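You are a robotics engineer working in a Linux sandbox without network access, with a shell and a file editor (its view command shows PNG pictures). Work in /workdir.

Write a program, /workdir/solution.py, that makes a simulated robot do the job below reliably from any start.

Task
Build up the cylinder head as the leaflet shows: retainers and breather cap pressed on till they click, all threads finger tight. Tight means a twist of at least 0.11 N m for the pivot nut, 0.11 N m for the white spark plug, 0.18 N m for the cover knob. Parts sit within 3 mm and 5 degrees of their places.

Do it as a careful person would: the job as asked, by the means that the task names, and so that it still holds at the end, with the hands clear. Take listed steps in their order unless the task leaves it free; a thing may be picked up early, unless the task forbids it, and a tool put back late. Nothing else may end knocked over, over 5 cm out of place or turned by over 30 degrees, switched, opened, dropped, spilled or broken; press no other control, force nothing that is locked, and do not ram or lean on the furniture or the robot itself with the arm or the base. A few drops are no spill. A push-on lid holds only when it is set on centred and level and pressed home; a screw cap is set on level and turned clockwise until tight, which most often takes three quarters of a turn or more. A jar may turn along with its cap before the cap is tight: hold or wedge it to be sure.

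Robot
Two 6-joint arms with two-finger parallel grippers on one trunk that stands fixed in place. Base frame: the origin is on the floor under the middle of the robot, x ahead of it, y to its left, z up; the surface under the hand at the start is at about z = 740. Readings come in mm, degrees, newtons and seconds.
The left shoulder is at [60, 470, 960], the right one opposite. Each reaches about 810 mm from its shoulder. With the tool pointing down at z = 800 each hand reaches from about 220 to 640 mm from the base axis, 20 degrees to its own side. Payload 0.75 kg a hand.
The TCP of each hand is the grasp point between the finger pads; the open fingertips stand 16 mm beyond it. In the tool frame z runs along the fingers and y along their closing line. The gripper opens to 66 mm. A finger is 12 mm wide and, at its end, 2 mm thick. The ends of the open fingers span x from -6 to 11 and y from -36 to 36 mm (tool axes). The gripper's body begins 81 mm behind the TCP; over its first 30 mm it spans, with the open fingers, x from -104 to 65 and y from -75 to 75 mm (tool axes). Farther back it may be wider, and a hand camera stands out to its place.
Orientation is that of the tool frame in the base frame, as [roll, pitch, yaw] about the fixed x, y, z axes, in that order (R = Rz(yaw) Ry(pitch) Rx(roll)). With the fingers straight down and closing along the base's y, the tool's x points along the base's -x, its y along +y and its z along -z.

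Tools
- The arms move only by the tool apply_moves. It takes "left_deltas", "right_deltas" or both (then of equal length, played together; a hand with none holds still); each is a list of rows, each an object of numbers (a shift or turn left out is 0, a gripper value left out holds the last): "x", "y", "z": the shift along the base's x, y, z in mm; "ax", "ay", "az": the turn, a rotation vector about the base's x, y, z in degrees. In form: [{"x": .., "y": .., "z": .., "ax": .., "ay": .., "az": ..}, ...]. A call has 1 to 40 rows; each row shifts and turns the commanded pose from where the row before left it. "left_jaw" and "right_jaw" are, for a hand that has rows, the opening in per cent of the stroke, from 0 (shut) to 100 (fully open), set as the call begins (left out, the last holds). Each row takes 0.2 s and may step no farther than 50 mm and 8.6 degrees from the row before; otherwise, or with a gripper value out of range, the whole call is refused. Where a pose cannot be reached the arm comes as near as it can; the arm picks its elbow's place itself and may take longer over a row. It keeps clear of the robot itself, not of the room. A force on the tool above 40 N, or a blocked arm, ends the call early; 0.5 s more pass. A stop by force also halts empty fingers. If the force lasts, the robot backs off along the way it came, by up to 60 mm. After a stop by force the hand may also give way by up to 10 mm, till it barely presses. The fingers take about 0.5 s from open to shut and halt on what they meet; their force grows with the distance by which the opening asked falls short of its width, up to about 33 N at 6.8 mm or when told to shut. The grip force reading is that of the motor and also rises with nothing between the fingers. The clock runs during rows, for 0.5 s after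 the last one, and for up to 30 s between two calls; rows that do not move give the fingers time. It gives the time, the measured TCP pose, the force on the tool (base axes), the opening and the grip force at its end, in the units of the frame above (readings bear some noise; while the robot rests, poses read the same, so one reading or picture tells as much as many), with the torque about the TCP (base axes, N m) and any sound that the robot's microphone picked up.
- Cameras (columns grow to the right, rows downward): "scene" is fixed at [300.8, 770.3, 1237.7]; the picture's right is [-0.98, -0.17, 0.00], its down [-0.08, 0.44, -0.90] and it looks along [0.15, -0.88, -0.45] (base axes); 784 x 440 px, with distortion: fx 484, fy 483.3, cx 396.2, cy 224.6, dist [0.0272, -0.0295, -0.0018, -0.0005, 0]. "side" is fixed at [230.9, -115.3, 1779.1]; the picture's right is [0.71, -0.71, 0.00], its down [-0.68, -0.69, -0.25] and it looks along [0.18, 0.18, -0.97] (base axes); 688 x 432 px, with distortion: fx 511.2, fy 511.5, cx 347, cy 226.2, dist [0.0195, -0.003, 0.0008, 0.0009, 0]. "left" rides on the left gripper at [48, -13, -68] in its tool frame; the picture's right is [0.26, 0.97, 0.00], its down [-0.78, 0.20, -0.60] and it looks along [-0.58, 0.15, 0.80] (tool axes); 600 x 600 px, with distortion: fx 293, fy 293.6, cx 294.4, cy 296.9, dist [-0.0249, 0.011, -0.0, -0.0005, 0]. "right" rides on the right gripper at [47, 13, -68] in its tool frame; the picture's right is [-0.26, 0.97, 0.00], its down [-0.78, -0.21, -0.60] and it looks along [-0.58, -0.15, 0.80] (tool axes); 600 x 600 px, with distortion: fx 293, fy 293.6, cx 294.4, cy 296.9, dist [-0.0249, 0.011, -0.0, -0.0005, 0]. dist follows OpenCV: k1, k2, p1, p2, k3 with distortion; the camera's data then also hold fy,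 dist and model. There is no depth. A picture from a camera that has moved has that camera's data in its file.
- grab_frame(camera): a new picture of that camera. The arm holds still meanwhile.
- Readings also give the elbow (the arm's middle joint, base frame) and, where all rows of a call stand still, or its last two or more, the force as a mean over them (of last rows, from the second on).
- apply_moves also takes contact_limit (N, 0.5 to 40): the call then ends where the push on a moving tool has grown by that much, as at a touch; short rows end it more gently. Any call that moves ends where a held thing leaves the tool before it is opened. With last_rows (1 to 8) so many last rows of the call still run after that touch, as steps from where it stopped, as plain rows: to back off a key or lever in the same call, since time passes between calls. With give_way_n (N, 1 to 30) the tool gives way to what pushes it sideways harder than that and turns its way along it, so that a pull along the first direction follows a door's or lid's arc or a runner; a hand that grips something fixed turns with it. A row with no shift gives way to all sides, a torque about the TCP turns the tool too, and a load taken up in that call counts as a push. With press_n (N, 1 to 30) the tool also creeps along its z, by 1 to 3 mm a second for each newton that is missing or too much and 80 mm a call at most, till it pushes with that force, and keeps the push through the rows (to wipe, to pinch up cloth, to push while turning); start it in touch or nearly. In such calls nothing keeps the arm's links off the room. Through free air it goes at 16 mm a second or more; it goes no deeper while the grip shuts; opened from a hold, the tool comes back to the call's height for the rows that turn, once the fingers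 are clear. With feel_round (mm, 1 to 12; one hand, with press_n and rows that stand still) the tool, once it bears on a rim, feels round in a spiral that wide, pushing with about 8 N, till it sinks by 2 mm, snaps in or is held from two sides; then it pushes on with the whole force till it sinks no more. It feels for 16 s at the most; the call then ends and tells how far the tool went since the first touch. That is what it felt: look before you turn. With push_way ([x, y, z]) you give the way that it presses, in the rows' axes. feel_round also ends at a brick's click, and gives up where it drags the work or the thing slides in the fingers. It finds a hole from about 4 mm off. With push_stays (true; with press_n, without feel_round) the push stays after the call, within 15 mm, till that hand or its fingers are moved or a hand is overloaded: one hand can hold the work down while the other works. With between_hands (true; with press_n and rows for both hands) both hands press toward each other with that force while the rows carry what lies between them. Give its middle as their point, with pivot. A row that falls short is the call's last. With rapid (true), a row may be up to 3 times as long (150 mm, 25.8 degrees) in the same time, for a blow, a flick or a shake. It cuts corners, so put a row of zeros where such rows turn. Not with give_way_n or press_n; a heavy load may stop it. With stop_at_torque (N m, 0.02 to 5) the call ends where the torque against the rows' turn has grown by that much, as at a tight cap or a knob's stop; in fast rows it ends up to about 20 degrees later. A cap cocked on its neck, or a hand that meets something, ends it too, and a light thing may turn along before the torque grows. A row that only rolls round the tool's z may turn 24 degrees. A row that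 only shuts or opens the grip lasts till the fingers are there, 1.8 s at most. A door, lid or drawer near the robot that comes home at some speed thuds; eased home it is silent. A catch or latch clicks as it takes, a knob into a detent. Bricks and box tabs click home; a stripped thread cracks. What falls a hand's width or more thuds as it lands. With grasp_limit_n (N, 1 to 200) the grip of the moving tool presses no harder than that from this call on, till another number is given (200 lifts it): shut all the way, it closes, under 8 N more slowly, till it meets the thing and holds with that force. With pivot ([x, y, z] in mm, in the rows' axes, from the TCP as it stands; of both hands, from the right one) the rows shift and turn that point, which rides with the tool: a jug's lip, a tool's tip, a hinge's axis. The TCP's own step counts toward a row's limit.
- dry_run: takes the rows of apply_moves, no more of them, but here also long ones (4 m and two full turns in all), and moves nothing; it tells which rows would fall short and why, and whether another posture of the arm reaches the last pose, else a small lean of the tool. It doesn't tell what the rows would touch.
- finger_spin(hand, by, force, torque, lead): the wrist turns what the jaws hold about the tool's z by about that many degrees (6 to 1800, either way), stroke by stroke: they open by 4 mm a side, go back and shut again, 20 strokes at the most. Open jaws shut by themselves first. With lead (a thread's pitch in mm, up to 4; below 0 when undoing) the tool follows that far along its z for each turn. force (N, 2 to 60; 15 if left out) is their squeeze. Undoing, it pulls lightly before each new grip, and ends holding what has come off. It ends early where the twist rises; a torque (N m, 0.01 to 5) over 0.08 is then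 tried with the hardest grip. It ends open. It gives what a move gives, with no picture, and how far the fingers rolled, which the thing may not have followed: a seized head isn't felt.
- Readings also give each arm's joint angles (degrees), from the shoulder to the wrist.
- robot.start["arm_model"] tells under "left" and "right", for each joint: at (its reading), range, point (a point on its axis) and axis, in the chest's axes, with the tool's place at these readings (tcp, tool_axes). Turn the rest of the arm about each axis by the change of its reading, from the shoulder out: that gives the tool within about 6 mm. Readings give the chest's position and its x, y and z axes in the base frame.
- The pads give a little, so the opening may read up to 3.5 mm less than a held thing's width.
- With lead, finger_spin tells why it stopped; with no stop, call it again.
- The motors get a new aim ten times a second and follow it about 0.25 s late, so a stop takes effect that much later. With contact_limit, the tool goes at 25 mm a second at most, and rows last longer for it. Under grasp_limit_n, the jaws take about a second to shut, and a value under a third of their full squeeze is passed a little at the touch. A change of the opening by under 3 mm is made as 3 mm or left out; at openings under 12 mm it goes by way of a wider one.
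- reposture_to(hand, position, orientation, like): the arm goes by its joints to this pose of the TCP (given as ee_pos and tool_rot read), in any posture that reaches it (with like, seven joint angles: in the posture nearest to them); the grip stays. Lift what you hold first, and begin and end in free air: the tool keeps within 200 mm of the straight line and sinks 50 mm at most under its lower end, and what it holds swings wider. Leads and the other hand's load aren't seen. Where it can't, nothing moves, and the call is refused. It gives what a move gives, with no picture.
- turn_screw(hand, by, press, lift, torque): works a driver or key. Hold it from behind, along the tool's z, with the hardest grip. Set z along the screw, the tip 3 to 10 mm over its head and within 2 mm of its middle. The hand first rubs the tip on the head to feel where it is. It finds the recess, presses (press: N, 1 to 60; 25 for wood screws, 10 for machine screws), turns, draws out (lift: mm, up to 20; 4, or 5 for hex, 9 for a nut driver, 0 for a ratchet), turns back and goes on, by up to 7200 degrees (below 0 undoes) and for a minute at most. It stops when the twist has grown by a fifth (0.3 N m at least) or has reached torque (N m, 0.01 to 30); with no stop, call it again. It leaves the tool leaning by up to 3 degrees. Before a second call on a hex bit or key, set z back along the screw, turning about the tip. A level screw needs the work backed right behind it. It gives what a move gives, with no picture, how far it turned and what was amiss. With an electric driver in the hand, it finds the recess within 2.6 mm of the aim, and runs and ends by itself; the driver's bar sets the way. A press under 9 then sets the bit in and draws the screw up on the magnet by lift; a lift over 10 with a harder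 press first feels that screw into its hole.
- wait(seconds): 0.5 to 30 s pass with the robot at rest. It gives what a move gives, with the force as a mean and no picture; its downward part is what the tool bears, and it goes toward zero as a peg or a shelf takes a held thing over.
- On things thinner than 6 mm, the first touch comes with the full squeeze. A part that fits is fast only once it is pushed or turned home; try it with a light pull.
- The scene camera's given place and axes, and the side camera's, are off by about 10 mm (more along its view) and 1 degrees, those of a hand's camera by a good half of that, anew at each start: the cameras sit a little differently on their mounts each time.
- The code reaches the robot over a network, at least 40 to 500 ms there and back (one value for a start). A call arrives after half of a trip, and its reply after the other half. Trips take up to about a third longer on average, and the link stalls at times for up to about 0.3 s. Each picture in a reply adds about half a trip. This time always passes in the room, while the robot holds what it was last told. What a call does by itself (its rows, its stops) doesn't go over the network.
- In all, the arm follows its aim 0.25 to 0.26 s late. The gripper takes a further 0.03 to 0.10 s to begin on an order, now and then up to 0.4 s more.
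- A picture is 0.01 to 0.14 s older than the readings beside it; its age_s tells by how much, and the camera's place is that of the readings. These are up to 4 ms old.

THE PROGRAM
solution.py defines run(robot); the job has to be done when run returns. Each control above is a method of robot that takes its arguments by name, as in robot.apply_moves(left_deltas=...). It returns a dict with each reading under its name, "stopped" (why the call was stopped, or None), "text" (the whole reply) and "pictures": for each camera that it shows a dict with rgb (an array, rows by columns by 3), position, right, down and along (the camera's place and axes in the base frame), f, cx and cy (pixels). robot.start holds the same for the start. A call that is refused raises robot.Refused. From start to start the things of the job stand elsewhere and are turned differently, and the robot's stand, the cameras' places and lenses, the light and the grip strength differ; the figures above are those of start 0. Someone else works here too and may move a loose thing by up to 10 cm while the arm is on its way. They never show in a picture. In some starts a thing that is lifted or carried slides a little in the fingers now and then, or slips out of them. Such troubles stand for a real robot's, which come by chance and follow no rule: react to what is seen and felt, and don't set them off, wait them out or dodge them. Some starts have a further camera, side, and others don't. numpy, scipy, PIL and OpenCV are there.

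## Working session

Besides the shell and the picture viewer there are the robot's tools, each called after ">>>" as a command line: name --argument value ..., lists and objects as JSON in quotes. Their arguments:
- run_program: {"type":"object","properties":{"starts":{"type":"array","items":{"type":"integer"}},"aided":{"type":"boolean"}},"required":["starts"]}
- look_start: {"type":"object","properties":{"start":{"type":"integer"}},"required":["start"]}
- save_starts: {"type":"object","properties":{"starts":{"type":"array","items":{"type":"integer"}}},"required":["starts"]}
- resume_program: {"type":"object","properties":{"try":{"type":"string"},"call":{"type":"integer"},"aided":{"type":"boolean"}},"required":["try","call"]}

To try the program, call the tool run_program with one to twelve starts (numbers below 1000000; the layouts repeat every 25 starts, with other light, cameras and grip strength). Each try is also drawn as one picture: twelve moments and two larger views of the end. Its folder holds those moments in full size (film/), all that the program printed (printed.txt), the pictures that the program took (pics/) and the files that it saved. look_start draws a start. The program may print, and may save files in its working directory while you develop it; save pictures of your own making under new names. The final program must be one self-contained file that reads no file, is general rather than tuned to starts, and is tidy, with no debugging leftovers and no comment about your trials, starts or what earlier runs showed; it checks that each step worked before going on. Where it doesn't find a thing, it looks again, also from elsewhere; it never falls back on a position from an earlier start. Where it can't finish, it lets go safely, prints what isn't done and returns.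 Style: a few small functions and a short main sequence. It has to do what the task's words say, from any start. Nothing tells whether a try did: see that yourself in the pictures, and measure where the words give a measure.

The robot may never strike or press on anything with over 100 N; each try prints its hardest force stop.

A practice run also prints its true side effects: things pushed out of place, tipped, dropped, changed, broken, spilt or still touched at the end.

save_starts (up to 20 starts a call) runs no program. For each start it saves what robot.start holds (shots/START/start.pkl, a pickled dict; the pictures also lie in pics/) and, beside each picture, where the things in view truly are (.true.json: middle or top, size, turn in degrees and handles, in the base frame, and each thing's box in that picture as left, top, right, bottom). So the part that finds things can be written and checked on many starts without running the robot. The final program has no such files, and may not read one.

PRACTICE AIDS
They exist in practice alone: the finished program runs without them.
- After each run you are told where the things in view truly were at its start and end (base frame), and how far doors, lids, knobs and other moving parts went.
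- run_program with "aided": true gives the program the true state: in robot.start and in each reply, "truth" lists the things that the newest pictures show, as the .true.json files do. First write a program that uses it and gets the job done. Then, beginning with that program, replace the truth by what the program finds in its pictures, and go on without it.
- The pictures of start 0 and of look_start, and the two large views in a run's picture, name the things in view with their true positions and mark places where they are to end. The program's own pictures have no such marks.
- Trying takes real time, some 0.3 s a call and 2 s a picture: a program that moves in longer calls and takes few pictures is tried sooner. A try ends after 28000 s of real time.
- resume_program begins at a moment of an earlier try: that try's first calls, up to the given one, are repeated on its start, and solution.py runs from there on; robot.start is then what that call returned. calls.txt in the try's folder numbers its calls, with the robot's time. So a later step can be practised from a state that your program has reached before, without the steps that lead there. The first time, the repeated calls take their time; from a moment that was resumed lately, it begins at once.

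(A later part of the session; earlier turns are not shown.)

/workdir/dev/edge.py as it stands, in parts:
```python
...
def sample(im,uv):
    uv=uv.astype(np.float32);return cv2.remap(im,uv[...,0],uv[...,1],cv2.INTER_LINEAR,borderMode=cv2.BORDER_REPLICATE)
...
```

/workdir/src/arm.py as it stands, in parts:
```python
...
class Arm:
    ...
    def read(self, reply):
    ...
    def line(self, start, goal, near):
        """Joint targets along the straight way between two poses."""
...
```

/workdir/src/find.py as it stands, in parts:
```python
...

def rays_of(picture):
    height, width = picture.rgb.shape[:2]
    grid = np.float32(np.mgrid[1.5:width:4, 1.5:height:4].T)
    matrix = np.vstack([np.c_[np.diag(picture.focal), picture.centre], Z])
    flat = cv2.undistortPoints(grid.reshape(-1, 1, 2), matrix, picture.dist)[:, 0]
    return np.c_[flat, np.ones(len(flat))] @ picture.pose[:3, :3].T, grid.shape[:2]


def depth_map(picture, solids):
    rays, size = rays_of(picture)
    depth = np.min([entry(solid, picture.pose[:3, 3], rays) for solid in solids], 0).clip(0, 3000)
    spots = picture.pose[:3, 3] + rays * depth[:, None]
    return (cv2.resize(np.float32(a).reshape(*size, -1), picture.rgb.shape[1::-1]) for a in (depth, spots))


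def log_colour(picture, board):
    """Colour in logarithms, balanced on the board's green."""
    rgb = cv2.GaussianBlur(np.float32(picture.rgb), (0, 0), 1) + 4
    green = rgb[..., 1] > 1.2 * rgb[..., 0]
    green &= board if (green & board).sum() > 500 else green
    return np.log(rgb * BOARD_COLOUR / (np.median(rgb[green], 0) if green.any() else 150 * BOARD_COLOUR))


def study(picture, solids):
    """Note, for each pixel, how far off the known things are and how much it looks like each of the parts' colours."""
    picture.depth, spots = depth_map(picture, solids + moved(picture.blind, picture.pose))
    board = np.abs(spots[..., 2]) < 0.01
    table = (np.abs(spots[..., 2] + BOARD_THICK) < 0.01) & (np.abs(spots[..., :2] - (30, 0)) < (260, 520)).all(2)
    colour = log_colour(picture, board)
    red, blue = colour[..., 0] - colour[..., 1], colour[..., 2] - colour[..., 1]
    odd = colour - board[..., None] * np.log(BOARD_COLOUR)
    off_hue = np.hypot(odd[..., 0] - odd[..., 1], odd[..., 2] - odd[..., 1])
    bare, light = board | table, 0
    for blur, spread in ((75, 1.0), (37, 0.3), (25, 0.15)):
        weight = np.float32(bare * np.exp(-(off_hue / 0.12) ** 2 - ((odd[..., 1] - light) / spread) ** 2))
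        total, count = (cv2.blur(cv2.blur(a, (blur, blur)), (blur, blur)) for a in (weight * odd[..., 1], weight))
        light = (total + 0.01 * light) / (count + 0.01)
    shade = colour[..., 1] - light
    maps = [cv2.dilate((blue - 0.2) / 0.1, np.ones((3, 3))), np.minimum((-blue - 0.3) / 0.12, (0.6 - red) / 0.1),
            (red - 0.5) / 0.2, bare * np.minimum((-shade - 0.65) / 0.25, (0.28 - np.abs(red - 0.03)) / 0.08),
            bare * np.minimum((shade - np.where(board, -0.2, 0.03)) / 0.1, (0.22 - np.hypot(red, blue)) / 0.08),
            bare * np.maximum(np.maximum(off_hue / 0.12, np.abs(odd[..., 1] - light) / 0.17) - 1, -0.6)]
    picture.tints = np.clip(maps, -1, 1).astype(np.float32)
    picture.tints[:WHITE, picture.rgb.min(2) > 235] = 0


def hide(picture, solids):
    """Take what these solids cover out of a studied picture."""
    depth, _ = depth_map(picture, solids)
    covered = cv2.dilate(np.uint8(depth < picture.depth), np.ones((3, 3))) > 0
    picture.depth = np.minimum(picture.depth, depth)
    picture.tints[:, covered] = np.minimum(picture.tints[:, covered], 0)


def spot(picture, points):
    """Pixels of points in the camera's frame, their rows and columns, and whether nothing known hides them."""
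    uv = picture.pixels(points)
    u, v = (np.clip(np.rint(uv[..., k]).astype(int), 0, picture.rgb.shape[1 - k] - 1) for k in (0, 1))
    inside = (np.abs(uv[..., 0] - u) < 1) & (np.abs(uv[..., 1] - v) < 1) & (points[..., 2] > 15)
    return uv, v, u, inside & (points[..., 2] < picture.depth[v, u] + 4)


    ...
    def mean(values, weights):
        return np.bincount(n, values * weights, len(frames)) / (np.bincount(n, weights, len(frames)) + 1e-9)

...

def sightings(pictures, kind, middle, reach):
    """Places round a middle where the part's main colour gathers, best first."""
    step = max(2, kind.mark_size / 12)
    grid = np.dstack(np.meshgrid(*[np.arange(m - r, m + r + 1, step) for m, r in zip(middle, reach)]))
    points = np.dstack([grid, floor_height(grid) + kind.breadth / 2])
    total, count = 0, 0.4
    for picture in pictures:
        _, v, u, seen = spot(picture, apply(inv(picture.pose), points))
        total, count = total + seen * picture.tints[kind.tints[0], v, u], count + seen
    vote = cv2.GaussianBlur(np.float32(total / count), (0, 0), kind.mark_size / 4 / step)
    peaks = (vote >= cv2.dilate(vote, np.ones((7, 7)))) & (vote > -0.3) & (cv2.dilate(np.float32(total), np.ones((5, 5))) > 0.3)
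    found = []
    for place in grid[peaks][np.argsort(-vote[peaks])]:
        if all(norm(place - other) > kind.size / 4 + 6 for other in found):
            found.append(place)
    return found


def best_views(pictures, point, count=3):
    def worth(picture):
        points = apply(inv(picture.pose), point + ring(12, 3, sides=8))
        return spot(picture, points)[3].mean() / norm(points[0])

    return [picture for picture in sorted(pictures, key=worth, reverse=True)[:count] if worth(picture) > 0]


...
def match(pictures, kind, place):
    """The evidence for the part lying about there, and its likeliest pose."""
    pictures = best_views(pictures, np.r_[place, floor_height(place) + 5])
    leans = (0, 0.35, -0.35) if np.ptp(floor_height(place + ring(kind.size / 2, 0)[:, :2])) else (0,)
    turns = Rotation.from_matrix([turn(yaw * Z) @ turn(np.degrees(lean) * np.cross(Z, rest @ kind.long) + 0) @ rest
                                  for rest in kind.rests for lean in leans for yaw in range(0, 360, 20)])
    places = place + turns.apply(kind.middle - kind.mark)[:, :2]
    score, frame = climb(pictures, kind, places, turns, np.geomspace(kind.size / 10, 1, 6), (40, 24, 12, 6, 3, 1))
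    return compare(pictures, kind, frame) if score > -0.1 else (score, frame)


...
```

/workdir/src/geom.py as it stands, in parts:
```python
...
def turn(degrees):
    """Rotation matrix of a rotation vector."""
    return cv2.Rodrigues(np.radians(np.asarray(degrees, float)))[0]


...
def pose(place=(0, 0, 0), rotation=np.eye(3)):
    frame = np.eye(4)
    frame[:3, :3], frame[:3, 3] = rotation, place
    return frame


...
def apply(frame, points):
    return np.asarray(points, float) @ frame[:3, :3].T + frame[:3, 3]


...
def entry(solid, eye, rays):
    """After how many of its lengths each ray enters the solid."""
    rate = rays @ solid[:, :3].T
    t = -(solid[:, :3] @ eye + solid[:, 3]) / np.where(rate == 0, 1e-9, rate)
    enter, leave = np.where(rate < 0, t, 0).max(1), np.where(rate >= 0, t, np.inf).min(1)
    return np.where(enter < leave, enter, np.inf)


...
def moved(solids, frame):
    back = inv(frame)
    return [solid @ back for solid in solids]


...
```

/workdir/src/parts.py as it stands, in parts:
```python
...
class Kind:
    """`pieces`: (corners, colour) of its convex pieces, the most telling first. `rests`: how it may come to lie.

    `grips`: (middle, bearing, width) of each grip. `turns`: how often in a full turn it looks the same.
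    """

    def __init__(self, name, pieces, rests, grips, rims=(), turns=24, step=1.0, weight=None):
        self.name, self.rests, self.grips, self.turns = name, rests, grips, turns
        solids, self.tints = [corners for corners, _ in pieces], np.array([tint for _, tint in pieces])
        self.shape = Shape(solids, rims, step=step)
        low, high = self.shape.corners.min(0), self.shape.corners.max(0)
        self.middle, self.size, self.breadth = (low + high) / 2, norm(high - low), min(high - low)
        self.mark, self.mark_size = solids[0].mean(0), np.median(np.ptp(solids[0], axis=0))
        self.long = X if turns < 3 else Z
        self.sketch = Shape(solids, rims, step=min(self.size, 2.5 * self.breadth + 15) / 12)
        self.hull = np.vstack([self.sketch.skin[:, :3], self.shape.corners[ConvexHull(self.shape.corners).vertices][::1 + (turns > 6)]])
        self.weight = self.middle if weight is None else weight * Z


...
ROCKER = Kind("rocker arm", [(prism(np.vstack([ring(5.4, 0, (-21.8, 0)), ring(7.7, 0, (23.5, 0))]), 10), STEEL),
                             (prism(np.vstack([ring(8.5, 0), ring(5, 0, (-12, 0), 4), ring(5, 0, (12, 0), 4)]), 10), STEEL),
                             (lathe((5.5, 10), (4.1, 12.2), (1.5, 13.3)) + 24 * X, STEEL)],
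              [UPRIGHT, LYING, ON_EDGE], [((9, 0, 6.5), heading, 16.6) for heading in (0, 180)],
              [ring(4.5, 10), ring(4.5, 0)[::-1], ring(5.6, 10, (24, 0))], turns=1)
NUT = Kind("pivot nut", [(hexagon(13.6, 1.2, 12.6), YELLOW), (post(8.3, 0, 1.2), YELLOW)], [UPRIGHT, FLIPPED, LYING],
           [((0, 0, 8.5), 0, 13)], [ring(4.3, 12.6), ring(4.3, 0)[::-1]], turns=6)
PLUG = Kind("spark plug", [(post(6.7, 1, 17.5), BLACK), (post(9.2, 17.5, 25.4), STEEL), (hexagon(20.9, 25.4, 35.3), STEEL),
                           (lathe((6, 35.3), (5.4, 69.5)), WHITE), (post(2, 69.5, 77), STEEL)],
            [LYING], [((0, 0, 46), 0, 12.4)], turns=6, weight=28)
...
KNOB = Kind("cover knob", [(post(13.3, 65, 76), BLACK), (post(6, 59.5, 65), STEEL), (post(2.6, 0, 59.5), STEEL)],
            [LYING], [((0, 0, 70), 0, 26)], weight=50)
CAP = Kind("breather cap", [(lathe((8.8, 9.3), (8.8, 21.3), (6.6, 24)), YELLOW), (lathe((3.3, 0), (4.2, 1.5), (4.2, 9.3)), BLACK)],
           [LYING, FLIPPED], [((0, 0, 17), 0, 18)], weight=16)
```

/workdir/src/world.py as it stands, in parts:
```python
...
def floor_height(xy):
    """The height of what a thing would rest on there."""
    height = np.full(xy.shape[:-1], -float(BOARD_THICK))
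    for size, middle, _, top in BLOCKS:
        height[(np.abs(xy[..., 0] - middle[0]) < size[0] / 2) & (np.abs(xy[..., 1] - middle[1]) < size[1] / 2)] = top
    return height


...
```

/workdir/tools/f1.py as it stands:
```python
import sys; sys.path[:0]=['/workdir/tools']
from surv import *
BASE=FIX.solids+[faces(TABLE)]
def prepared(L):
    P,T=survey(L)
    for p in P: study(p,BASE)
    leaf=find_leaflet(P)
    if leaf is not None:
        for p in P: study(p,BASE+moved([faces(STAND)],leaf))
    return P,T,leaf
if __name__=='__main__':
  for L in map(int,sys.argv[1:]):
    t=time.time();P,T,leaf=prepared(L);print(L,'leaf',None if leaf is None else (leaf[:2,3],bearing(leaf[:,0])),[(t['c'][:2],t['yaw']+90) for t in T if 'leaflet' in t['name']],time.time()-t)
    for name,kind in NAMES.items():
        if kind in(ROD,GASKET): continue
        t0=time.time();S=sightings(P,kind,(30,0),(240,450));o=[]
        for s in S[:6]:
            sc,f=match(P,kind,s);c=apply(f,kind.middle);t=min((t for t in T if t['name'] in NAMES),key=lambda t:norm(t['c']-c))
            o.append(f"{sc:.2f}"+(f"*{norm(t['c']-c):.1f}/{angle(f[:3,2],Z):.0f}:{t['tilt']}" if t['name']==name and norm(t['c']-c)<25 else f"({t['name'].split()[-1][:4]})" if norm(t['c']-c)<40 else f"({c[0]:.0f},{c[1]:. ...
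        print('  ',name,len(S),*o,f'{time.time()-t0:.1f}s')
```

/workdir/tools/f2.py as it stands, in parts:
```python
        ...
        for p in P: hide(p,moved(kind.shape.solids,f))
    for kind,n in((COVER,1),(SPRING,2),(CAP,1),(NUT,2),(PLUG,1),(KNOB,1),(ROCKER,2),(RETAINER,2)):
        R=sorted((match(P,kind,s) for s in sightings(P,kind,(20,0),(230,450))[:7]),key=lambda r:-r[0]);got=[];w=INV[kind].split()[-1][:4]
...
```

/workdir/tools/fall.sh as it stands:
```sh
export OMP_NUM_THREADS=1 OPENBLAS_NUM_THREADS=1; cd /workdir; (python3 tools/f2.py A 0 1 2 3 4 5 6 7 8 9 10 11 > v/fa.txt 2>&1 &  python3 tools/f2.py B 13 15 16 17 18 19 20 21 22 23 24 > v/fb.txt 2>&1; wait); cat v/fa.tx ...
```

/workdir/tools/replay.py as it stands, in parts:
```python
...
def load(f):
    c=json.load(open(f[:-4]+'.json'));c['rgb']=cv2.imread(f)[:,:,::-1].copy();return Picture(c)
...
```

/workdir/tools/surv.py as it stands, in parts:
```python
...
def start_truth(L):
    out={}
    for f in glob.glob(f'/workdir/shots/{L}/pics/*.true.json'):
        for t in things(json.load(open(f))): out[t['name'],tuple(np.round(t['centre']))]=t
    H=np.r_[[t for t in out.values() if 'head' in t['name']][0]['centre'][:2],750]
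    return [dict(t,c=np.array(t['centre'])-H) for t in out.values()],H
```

View /workdir/v/b.png

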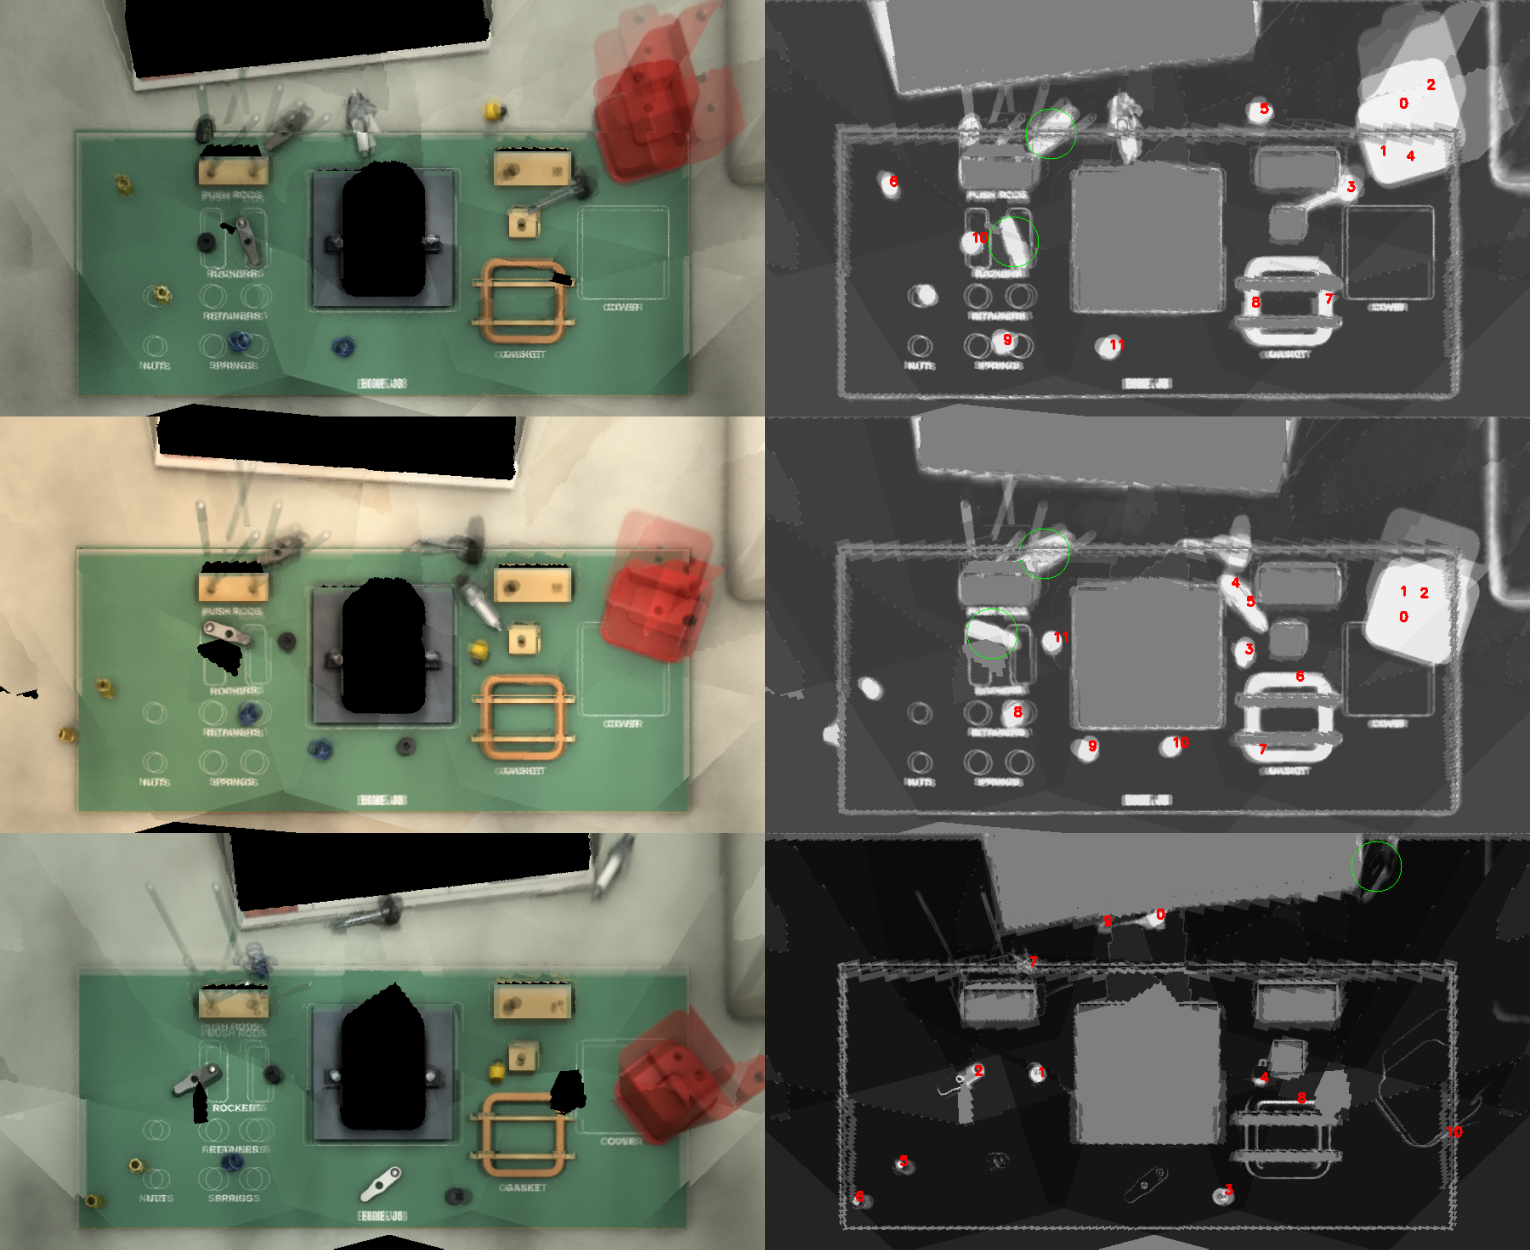

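```bash
cd /workdir; python3 - <<'EOF'
s=open('/workdir/src/find.py').read()
old=s[s.index('def rays_of('):s.index('def log_colour(')]
new='''def depth_map(picture, solids):
    """For each pixel its ray, and how deep in the picture that meets one of the solids."""
    height, width = picture.rgb.shape[:2]
    grid = np.float32(np.mgrid[1.5:width:4, 1.5:height:4].T)
    matrix = np.vstack([np.c_[np.diag(picture.focal), picture.centre], Z])
    flat = cv2.undistortPoints(grid.reshape(-1, 1, 2), matrix, picture.dist)[:, 0]
    rays = np.c_[flat, np.ones(len(flat))] @ picture.pose[:3, :3].T
    depth = np.min([entry(solid, picture.pose[:3, 3], rays) for solid in solids], 0).clip(0, 3000)
    return (cv2.resize(np.float32(a).reshape(*grid.shape[:2], -1), (width, height)) for a in (rays, depth))


def ground(picture, rays):
    """Masks of the pixels that should show bare board and bare table."""
    eye = picture.pose[:3, 3]
    reach = [(eye[2] - z) / np.maximum(-rays[..., 2], 1e-3) for z in (0, -BOARD_THICK)]
    top, low = ((np.abs(eye[:2] + rays[..., :2] * t[..., None] - BOARD_MIDDLE) - np.divide(BOARD_SIZE, 2)).max(2) for t in reach)
    free = cv2.erode(np.uint8(picture.depth > reach[0] - 1), np.ones((3, 3))) > 0
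    return free & (top < -1), free & (top > 1) & (low > 1) & (low < 170) & (eye[0] + rays[..., 0] * reach[1] > -215)


'''
s=s.replace(old,new)
old=s[s.index('    picture.depth, spots ='):s.index('    colour = log_colour')]
s=s.replace(old,'''    rays, picture.depth = depth_map(picture, solids + moved(picture.blind, picture.pose))
    board, table = ground(picture, rays)
''')
s=s.replace("depth, _ = depth_map","_, depth = depth_map")
old=s[s.index('def sightings('):s.index('def best_views(')]
new='''def sightings(pictures, kind, middle, reach):
    """Places round a middle where, seen from above, the colours lie as the part's would; best first."""
    grid = np.dstack(np.meshgrid(*[np.arange(m - r, m + r + 1, 2.0) for m, r in zip(middle, reach)], indexing="ij"))
    points = np.dstack([grid, floor_height(grid) + min(kind.breadth / 2.5, 30)])
    total, count = 0, 0.4
    for picture in pictures:
        _, v, u, seen = spot(picture, apply(inv(picture.pose), points))
        total, count = total + seen * picture.tints[:, v, u], count + seen
    votes, skin, half, score = np.float32(total / count), kind.shape.skin, int(kind.size / 4) + 1, -1
    for yaw in range(0, 360, 15):
        cells = np.rint((skin[:, :3] - kind.middle) @ (turn(yaw * Z) @ kind.rests[0])[:2].T / 2).astype(int) + half
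        stamps = np.zeros((len(votes), 2 * half + 1, 2 * half + 1), np.float32)
        stamps[kind.tints[skin[:, 6].astype(int)], cells[:, 0], cells[:, 1]] = 1
        score = np.maximum(score, sum(cv2.filter2D(votes[k], -1, stamps[k] / stamps.sum(), borderType=cv2.BORDER_CONSTANT) for k in set(kind.tints)))
    peaks = (score >= cv2.dilate(score, np.ones((9, 9)))) & (score > 0.03)
    found = []
    for place in grid[peaks][np.argsort(-score[peaks])]:
        if all(norm(place - other) > kind.size / 6 + 10 for other in found):
            found.append(place)
    return found


'''
s=s.replace(old,new)
s=s.replace("    places = place + turns.apply(kind.middle - kind.mark)[:, :2]\n","    places = np.tile(place, (len(turns), 1))\n")
s=s.replace("np.geomspace(kind.size / 10, 1, 6)","np.geomspace(2 + kind.size / 25, 1, 6)")
open('/workdir/src/find.py','w').write(s)
s=open('/workdir/src/parts.py').read()
s=s.replace("        self.mark, self.mark_size = solids[0].mean(0), np.median(np.ptp(solids[0], axis=0))\n","").replace(", the most telling first","")
open('/workdir/src/parts.py','w').write(s)
s=open('/workdir/tools/f2.py').read().replace("[:7]","[:5]").replace("(CAP,1),(NUT,2)","(NUT,2),(CAP,1)").replace("(PLUG,1),(KNOB,1),(ROCKER,2)","(KNOB,1),(PLUG,1),(ROCKER,2)");open('/workdir/tools/f2.py','w').write(s)
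EOF
bash tools/fall.sh
```

```text
0  cove 0.42 | spri 0.58 0.44 | nut 0.49 0.25XX(cap) [0.17!!] | cap 0.17 [0.10] | knob 0.30 [-0.01] | plug 0.03?14.8/104:90 [-0.02] | arm 0.64 0.62 [0.14] | reta 0.49 0.33 [0.28] 25s
1  cove 0.43 | spri 0.61 0.57 | nut 0.43?1.5/178:0 0.36?1.6/160:43 [0.31] | cap 0.43 [-0.20] | knob 0.31 [0.00] | plug 0.35 [0.02] | arm 0.62 0.44 [0.35] | reta 0.53 0.45 24s
2  cove 0.45 | spri 0.62 0.61 | nut 0.47 0.46 [0.28] | cap 0.28?7.2/91:89 [-0.15] | knob 0.25 [-0.07] | plug 0.16 [-0.00] | arm 0.72 0.63 [0.14] | reta 0.54 0.50 [0.14] 23s
3  cove 0.39 | spri 0.58 0.57 | nut 0.46 0.44 [0.36] | cap 0.29 [0.00] | knob 0.36 [0.11] | plug 0.21 [-0.10] | arm 0.56 0.45 [0.25] | reta 0.55 0.51 [0.35] 25s
4  cove 0.47 | spri 0.64 0.58 | nut 0.55?1.5/11:0 0.34 [0.34] | cap 0.39 [0.04] | knob 0.36?3.9/98:105 [-0.07] | plug 0.19 [0.15] | arm 0.72 0.64 [0.30] | reta 0.53 0.28 [0.24] 24s
5  cove 0.48 | spri 0.61 0.55 | nut 0.53 0.47 [0.28] | cap 0.39 [0.00] | knob 0.22 [0.07] | plug 0.21 [-0.05] | arm 0.70 0.65 [0.23] | reta 0.38 0.25XX(215,-209) [0.16] 23s
6  cove 0.49 | spri 0.65 0.55 | nut 0.50 0.46 [0.40] | cap 0.21?5.1/177:90 [0.02] | knob 0.25 [0.01] | plug 0.24 [-0.04] | arm 0.70 0.65 [0.26] | reta 0.53 0.36 [0.13] 24s
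7  cove 0.24?2.8/6:9/y-177 | spri 0.57 0.52 | nut 0.49 0.49 [0.33] | cap 0.33 [0.00] | knob 0.18?5.5/81:81 [0.18!!] | plug 0.33 [0.08] | arm 0.64 0.64 [0.34] | reta 0.53 0.40 [0.15] 25s
8  cove 0.46 | spri 0.58 0.50 | nut 0.40 0.32XX(cap) [0.16!!] | cap 0.29 [-0.18] | knob 0.41 [-0.03] | plug 0.41 [-0.12] | arm 0.49?2.2/165:0/y-2 0.45?3.6/161:21/y-4 [-0.06] | reta 0.42 0.23XX(knob) [0.04] 25s
9  cove 0.46 | spri 0.55 0.54 | nut 0.52 0.39 [0.37] | cap 0.33 [-0.15] | knob 0.09?5.5/78:80 [-0.09] | plug 0.29 [-0.06] | arm 0.59 0.55 [0.16] | reta 0.52 0.41 [0.09] 23s
10  cove 0.49 | spri 0.61 0.39 | nut 0.48 0.34XX(cap) [0.29!!] | cap 0.12?6.9/93:90 [0.11] | knob 0.35XX(-36,-177) [0.29] | plug 0.18 [0.01] | arm 0.71 0.59 [0.23] | reta 0.32 0.31 [0.27] 22s
11  cove 0.54 | spri 0.60 0.48 | nut 0.46 0.40 [0.37] | cap 0.45 [0.00] | knob 0.13 [0.03] | plug 0.23 [0.01] | arm 0.61 0.54 [0.38] | reta 0.49 0.24XX(225,-210) [0.15] 25s
13  cove 0.30?2.9/0:0/y-90 | spri 0.58 0.54 | nut 0.50 0.39 [0.33] | cap 0.40 [-0.17] | knob 0.24?3.7/81:80 [0.18] | plug 0.24 [-0.04] | arm 0.78 0.61 [0.28] | reta 0.52 0.44 [0.12] 24s
15  cove 0.50 | spri 0.59 0.57 | nut 0.46 0.38XX(cap) [0.19!!] | cap 0.18 [0.09] | knob 0.38 [0.19] | plug 0.06?3.4/100:90 [0.05] | arm 0.52 0.42?4.3/163:19/y2 [0.21] | reta 0.46 0.33 [0.18] 25s
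16  cove 0.41 | spri 0.59 0.56 | nut 0.45 0.41 [0.30] | cap 0.36 [0.14] | knob 0.21?3.6/72:71 [-0.07] | plug 0.27 [-0.01] | arm 0.57 0.44 [0.15] | reta 0.45 0.43 [0.07] 25s
17  cove 0.24?4.6/0:0/y90 | spri 0.57 0.29 | nut 0.44 0.31XX(cap) [0.27!!] | cap 0.03?6.1/90:90 [-0.16] | knob 0.44XX(gask) [0.23!!] | plug 0.26 [0.02] | arm 0.57 0.39?4.1/164:21/y-4 [0.36] | reta 0.52 0.45 [0.10] 23s
18  cove 0.46 | spri 0.58 0.57 | nut 0.47 0.40 [0.33] | cap 0.40 [-0.18] | knob 0.39?4.6/98:100 [0.21] | plug 0.33 [-0.00] | arm 0.55 0.48 [0.41] | reta 0.49 0.31 [0.24] 24s
19  cove 0.46 | spri 0.59 0.53 | nut 0.47 0.39 [0.35] | cap 0.29?6.7/90:90 [0.13] | knob 0.24 [-0.02] | plug 0.22 [-0.15] | arm 0.63 0.30?2.7/90:43 [0.28] | reta 0.56 0.41 [0.07] 24s
20  cove 0.44 | spri 0.63 0.51 | nut 0.52 0.52 [0.25] | cap 0.38 [-0.20] | knob 0.09 [0.07] | plug 0.07 [-0.05] | arm 0.68 0.67 [0.16] | reta 0.57 0.55 [0.37] 24s
21  cove 0.46 | spri 0.55 0.22 | nut 0.41 0.35XX(cap) [0.25!!] | cap 0.20 [0.02] | knob 0.31 [0.06] | plug 0.27 [-0.01] | arm 0.69 0.51 [0.14] | reta 0.39 0.32 [0.11] 24s
22  cove 0.49 | spri 0.67 0.59 | nut 0.52 0.33XX(cap) [0.28!!] | cap 0.14 [-0.20] | knob 0.27 [0.04] | plug 0.05XX(plug) [-0.04] | arm 0.56 0.51 [0.17] | reta 0.46 0.40 [-0.15] 24s
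23  cove 0.35 | spri 0.59 0.54 | nut 0.50 0.41XX(cap) [0.29!!] | cap 0.20 [0.04] | knob 0.30 [-0.06] | plug 0.25 [-0.19] | arm 0.66 0.49 [0.27!!] | reta 0.54 0.02XX(224,-211) [-0.04] 24s
24  cove 0.51 | spri 0.66 0.40 | nut 0.51 0.40 [0.35] | cap 0.52 [0.04] | knob 0.31 [0.15] | plug 0.40 [0.15] | arm 0.64 0.36XX(225,-216) [0.22] | reta 0.63 0.57 [0.30] 26s
```

```bash
cd /workdir; python3 - <<'EOF'
import sys; sys.path[:0]=['/workdir/tools']
from surv import *
ims=[]
for L in (7,16,1):
    T,H=start_truth(L);p=load(glob.glob(f'shots/{L}/pics/*side.png')[0])
    g=np.dstack([*np.meshgrid(np.arange(500,-200,-2.5),np.arange(700,-700,-2.5),indexing='ij'),np.full((280,560),833.)])
    im=sample(p.rgb[:,:,::-1].copy(),p.pixels(apply(inv(p.pose),g)));im=np.uint8(255*(im/255.)**.6)
    for x in range(-100,400,100): cv2.line(im,(0,int((500-x)/2.5)),(560,int((500-x)/2.5)),(0,0,255),1);cv2.putText(im,str(x),(0,int((500-x)/2.5)-2),0,.4,(0,255,255))
    ims.append(im)
S=[cv2.resize(np.uint8(255*(cv2.imread(glob.glob(f'shots/{L}/pics/*scene.png')[0])/255.)**.6),(560,314)) for L in (7,16,1)]
cv2.imwrite('v/b.png',np.vstack([np.hstack(ims),np.hstack(S)]))
import scipy;print(scipy.__version__,np.__version__,cv2.__version__,sys.version)
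EOF
```

```text
1.16.1 2.3.5 4.12.0 3.13.15 (main, Aug  5 2026, 12:25:43) [GCC 15.3.0]
```

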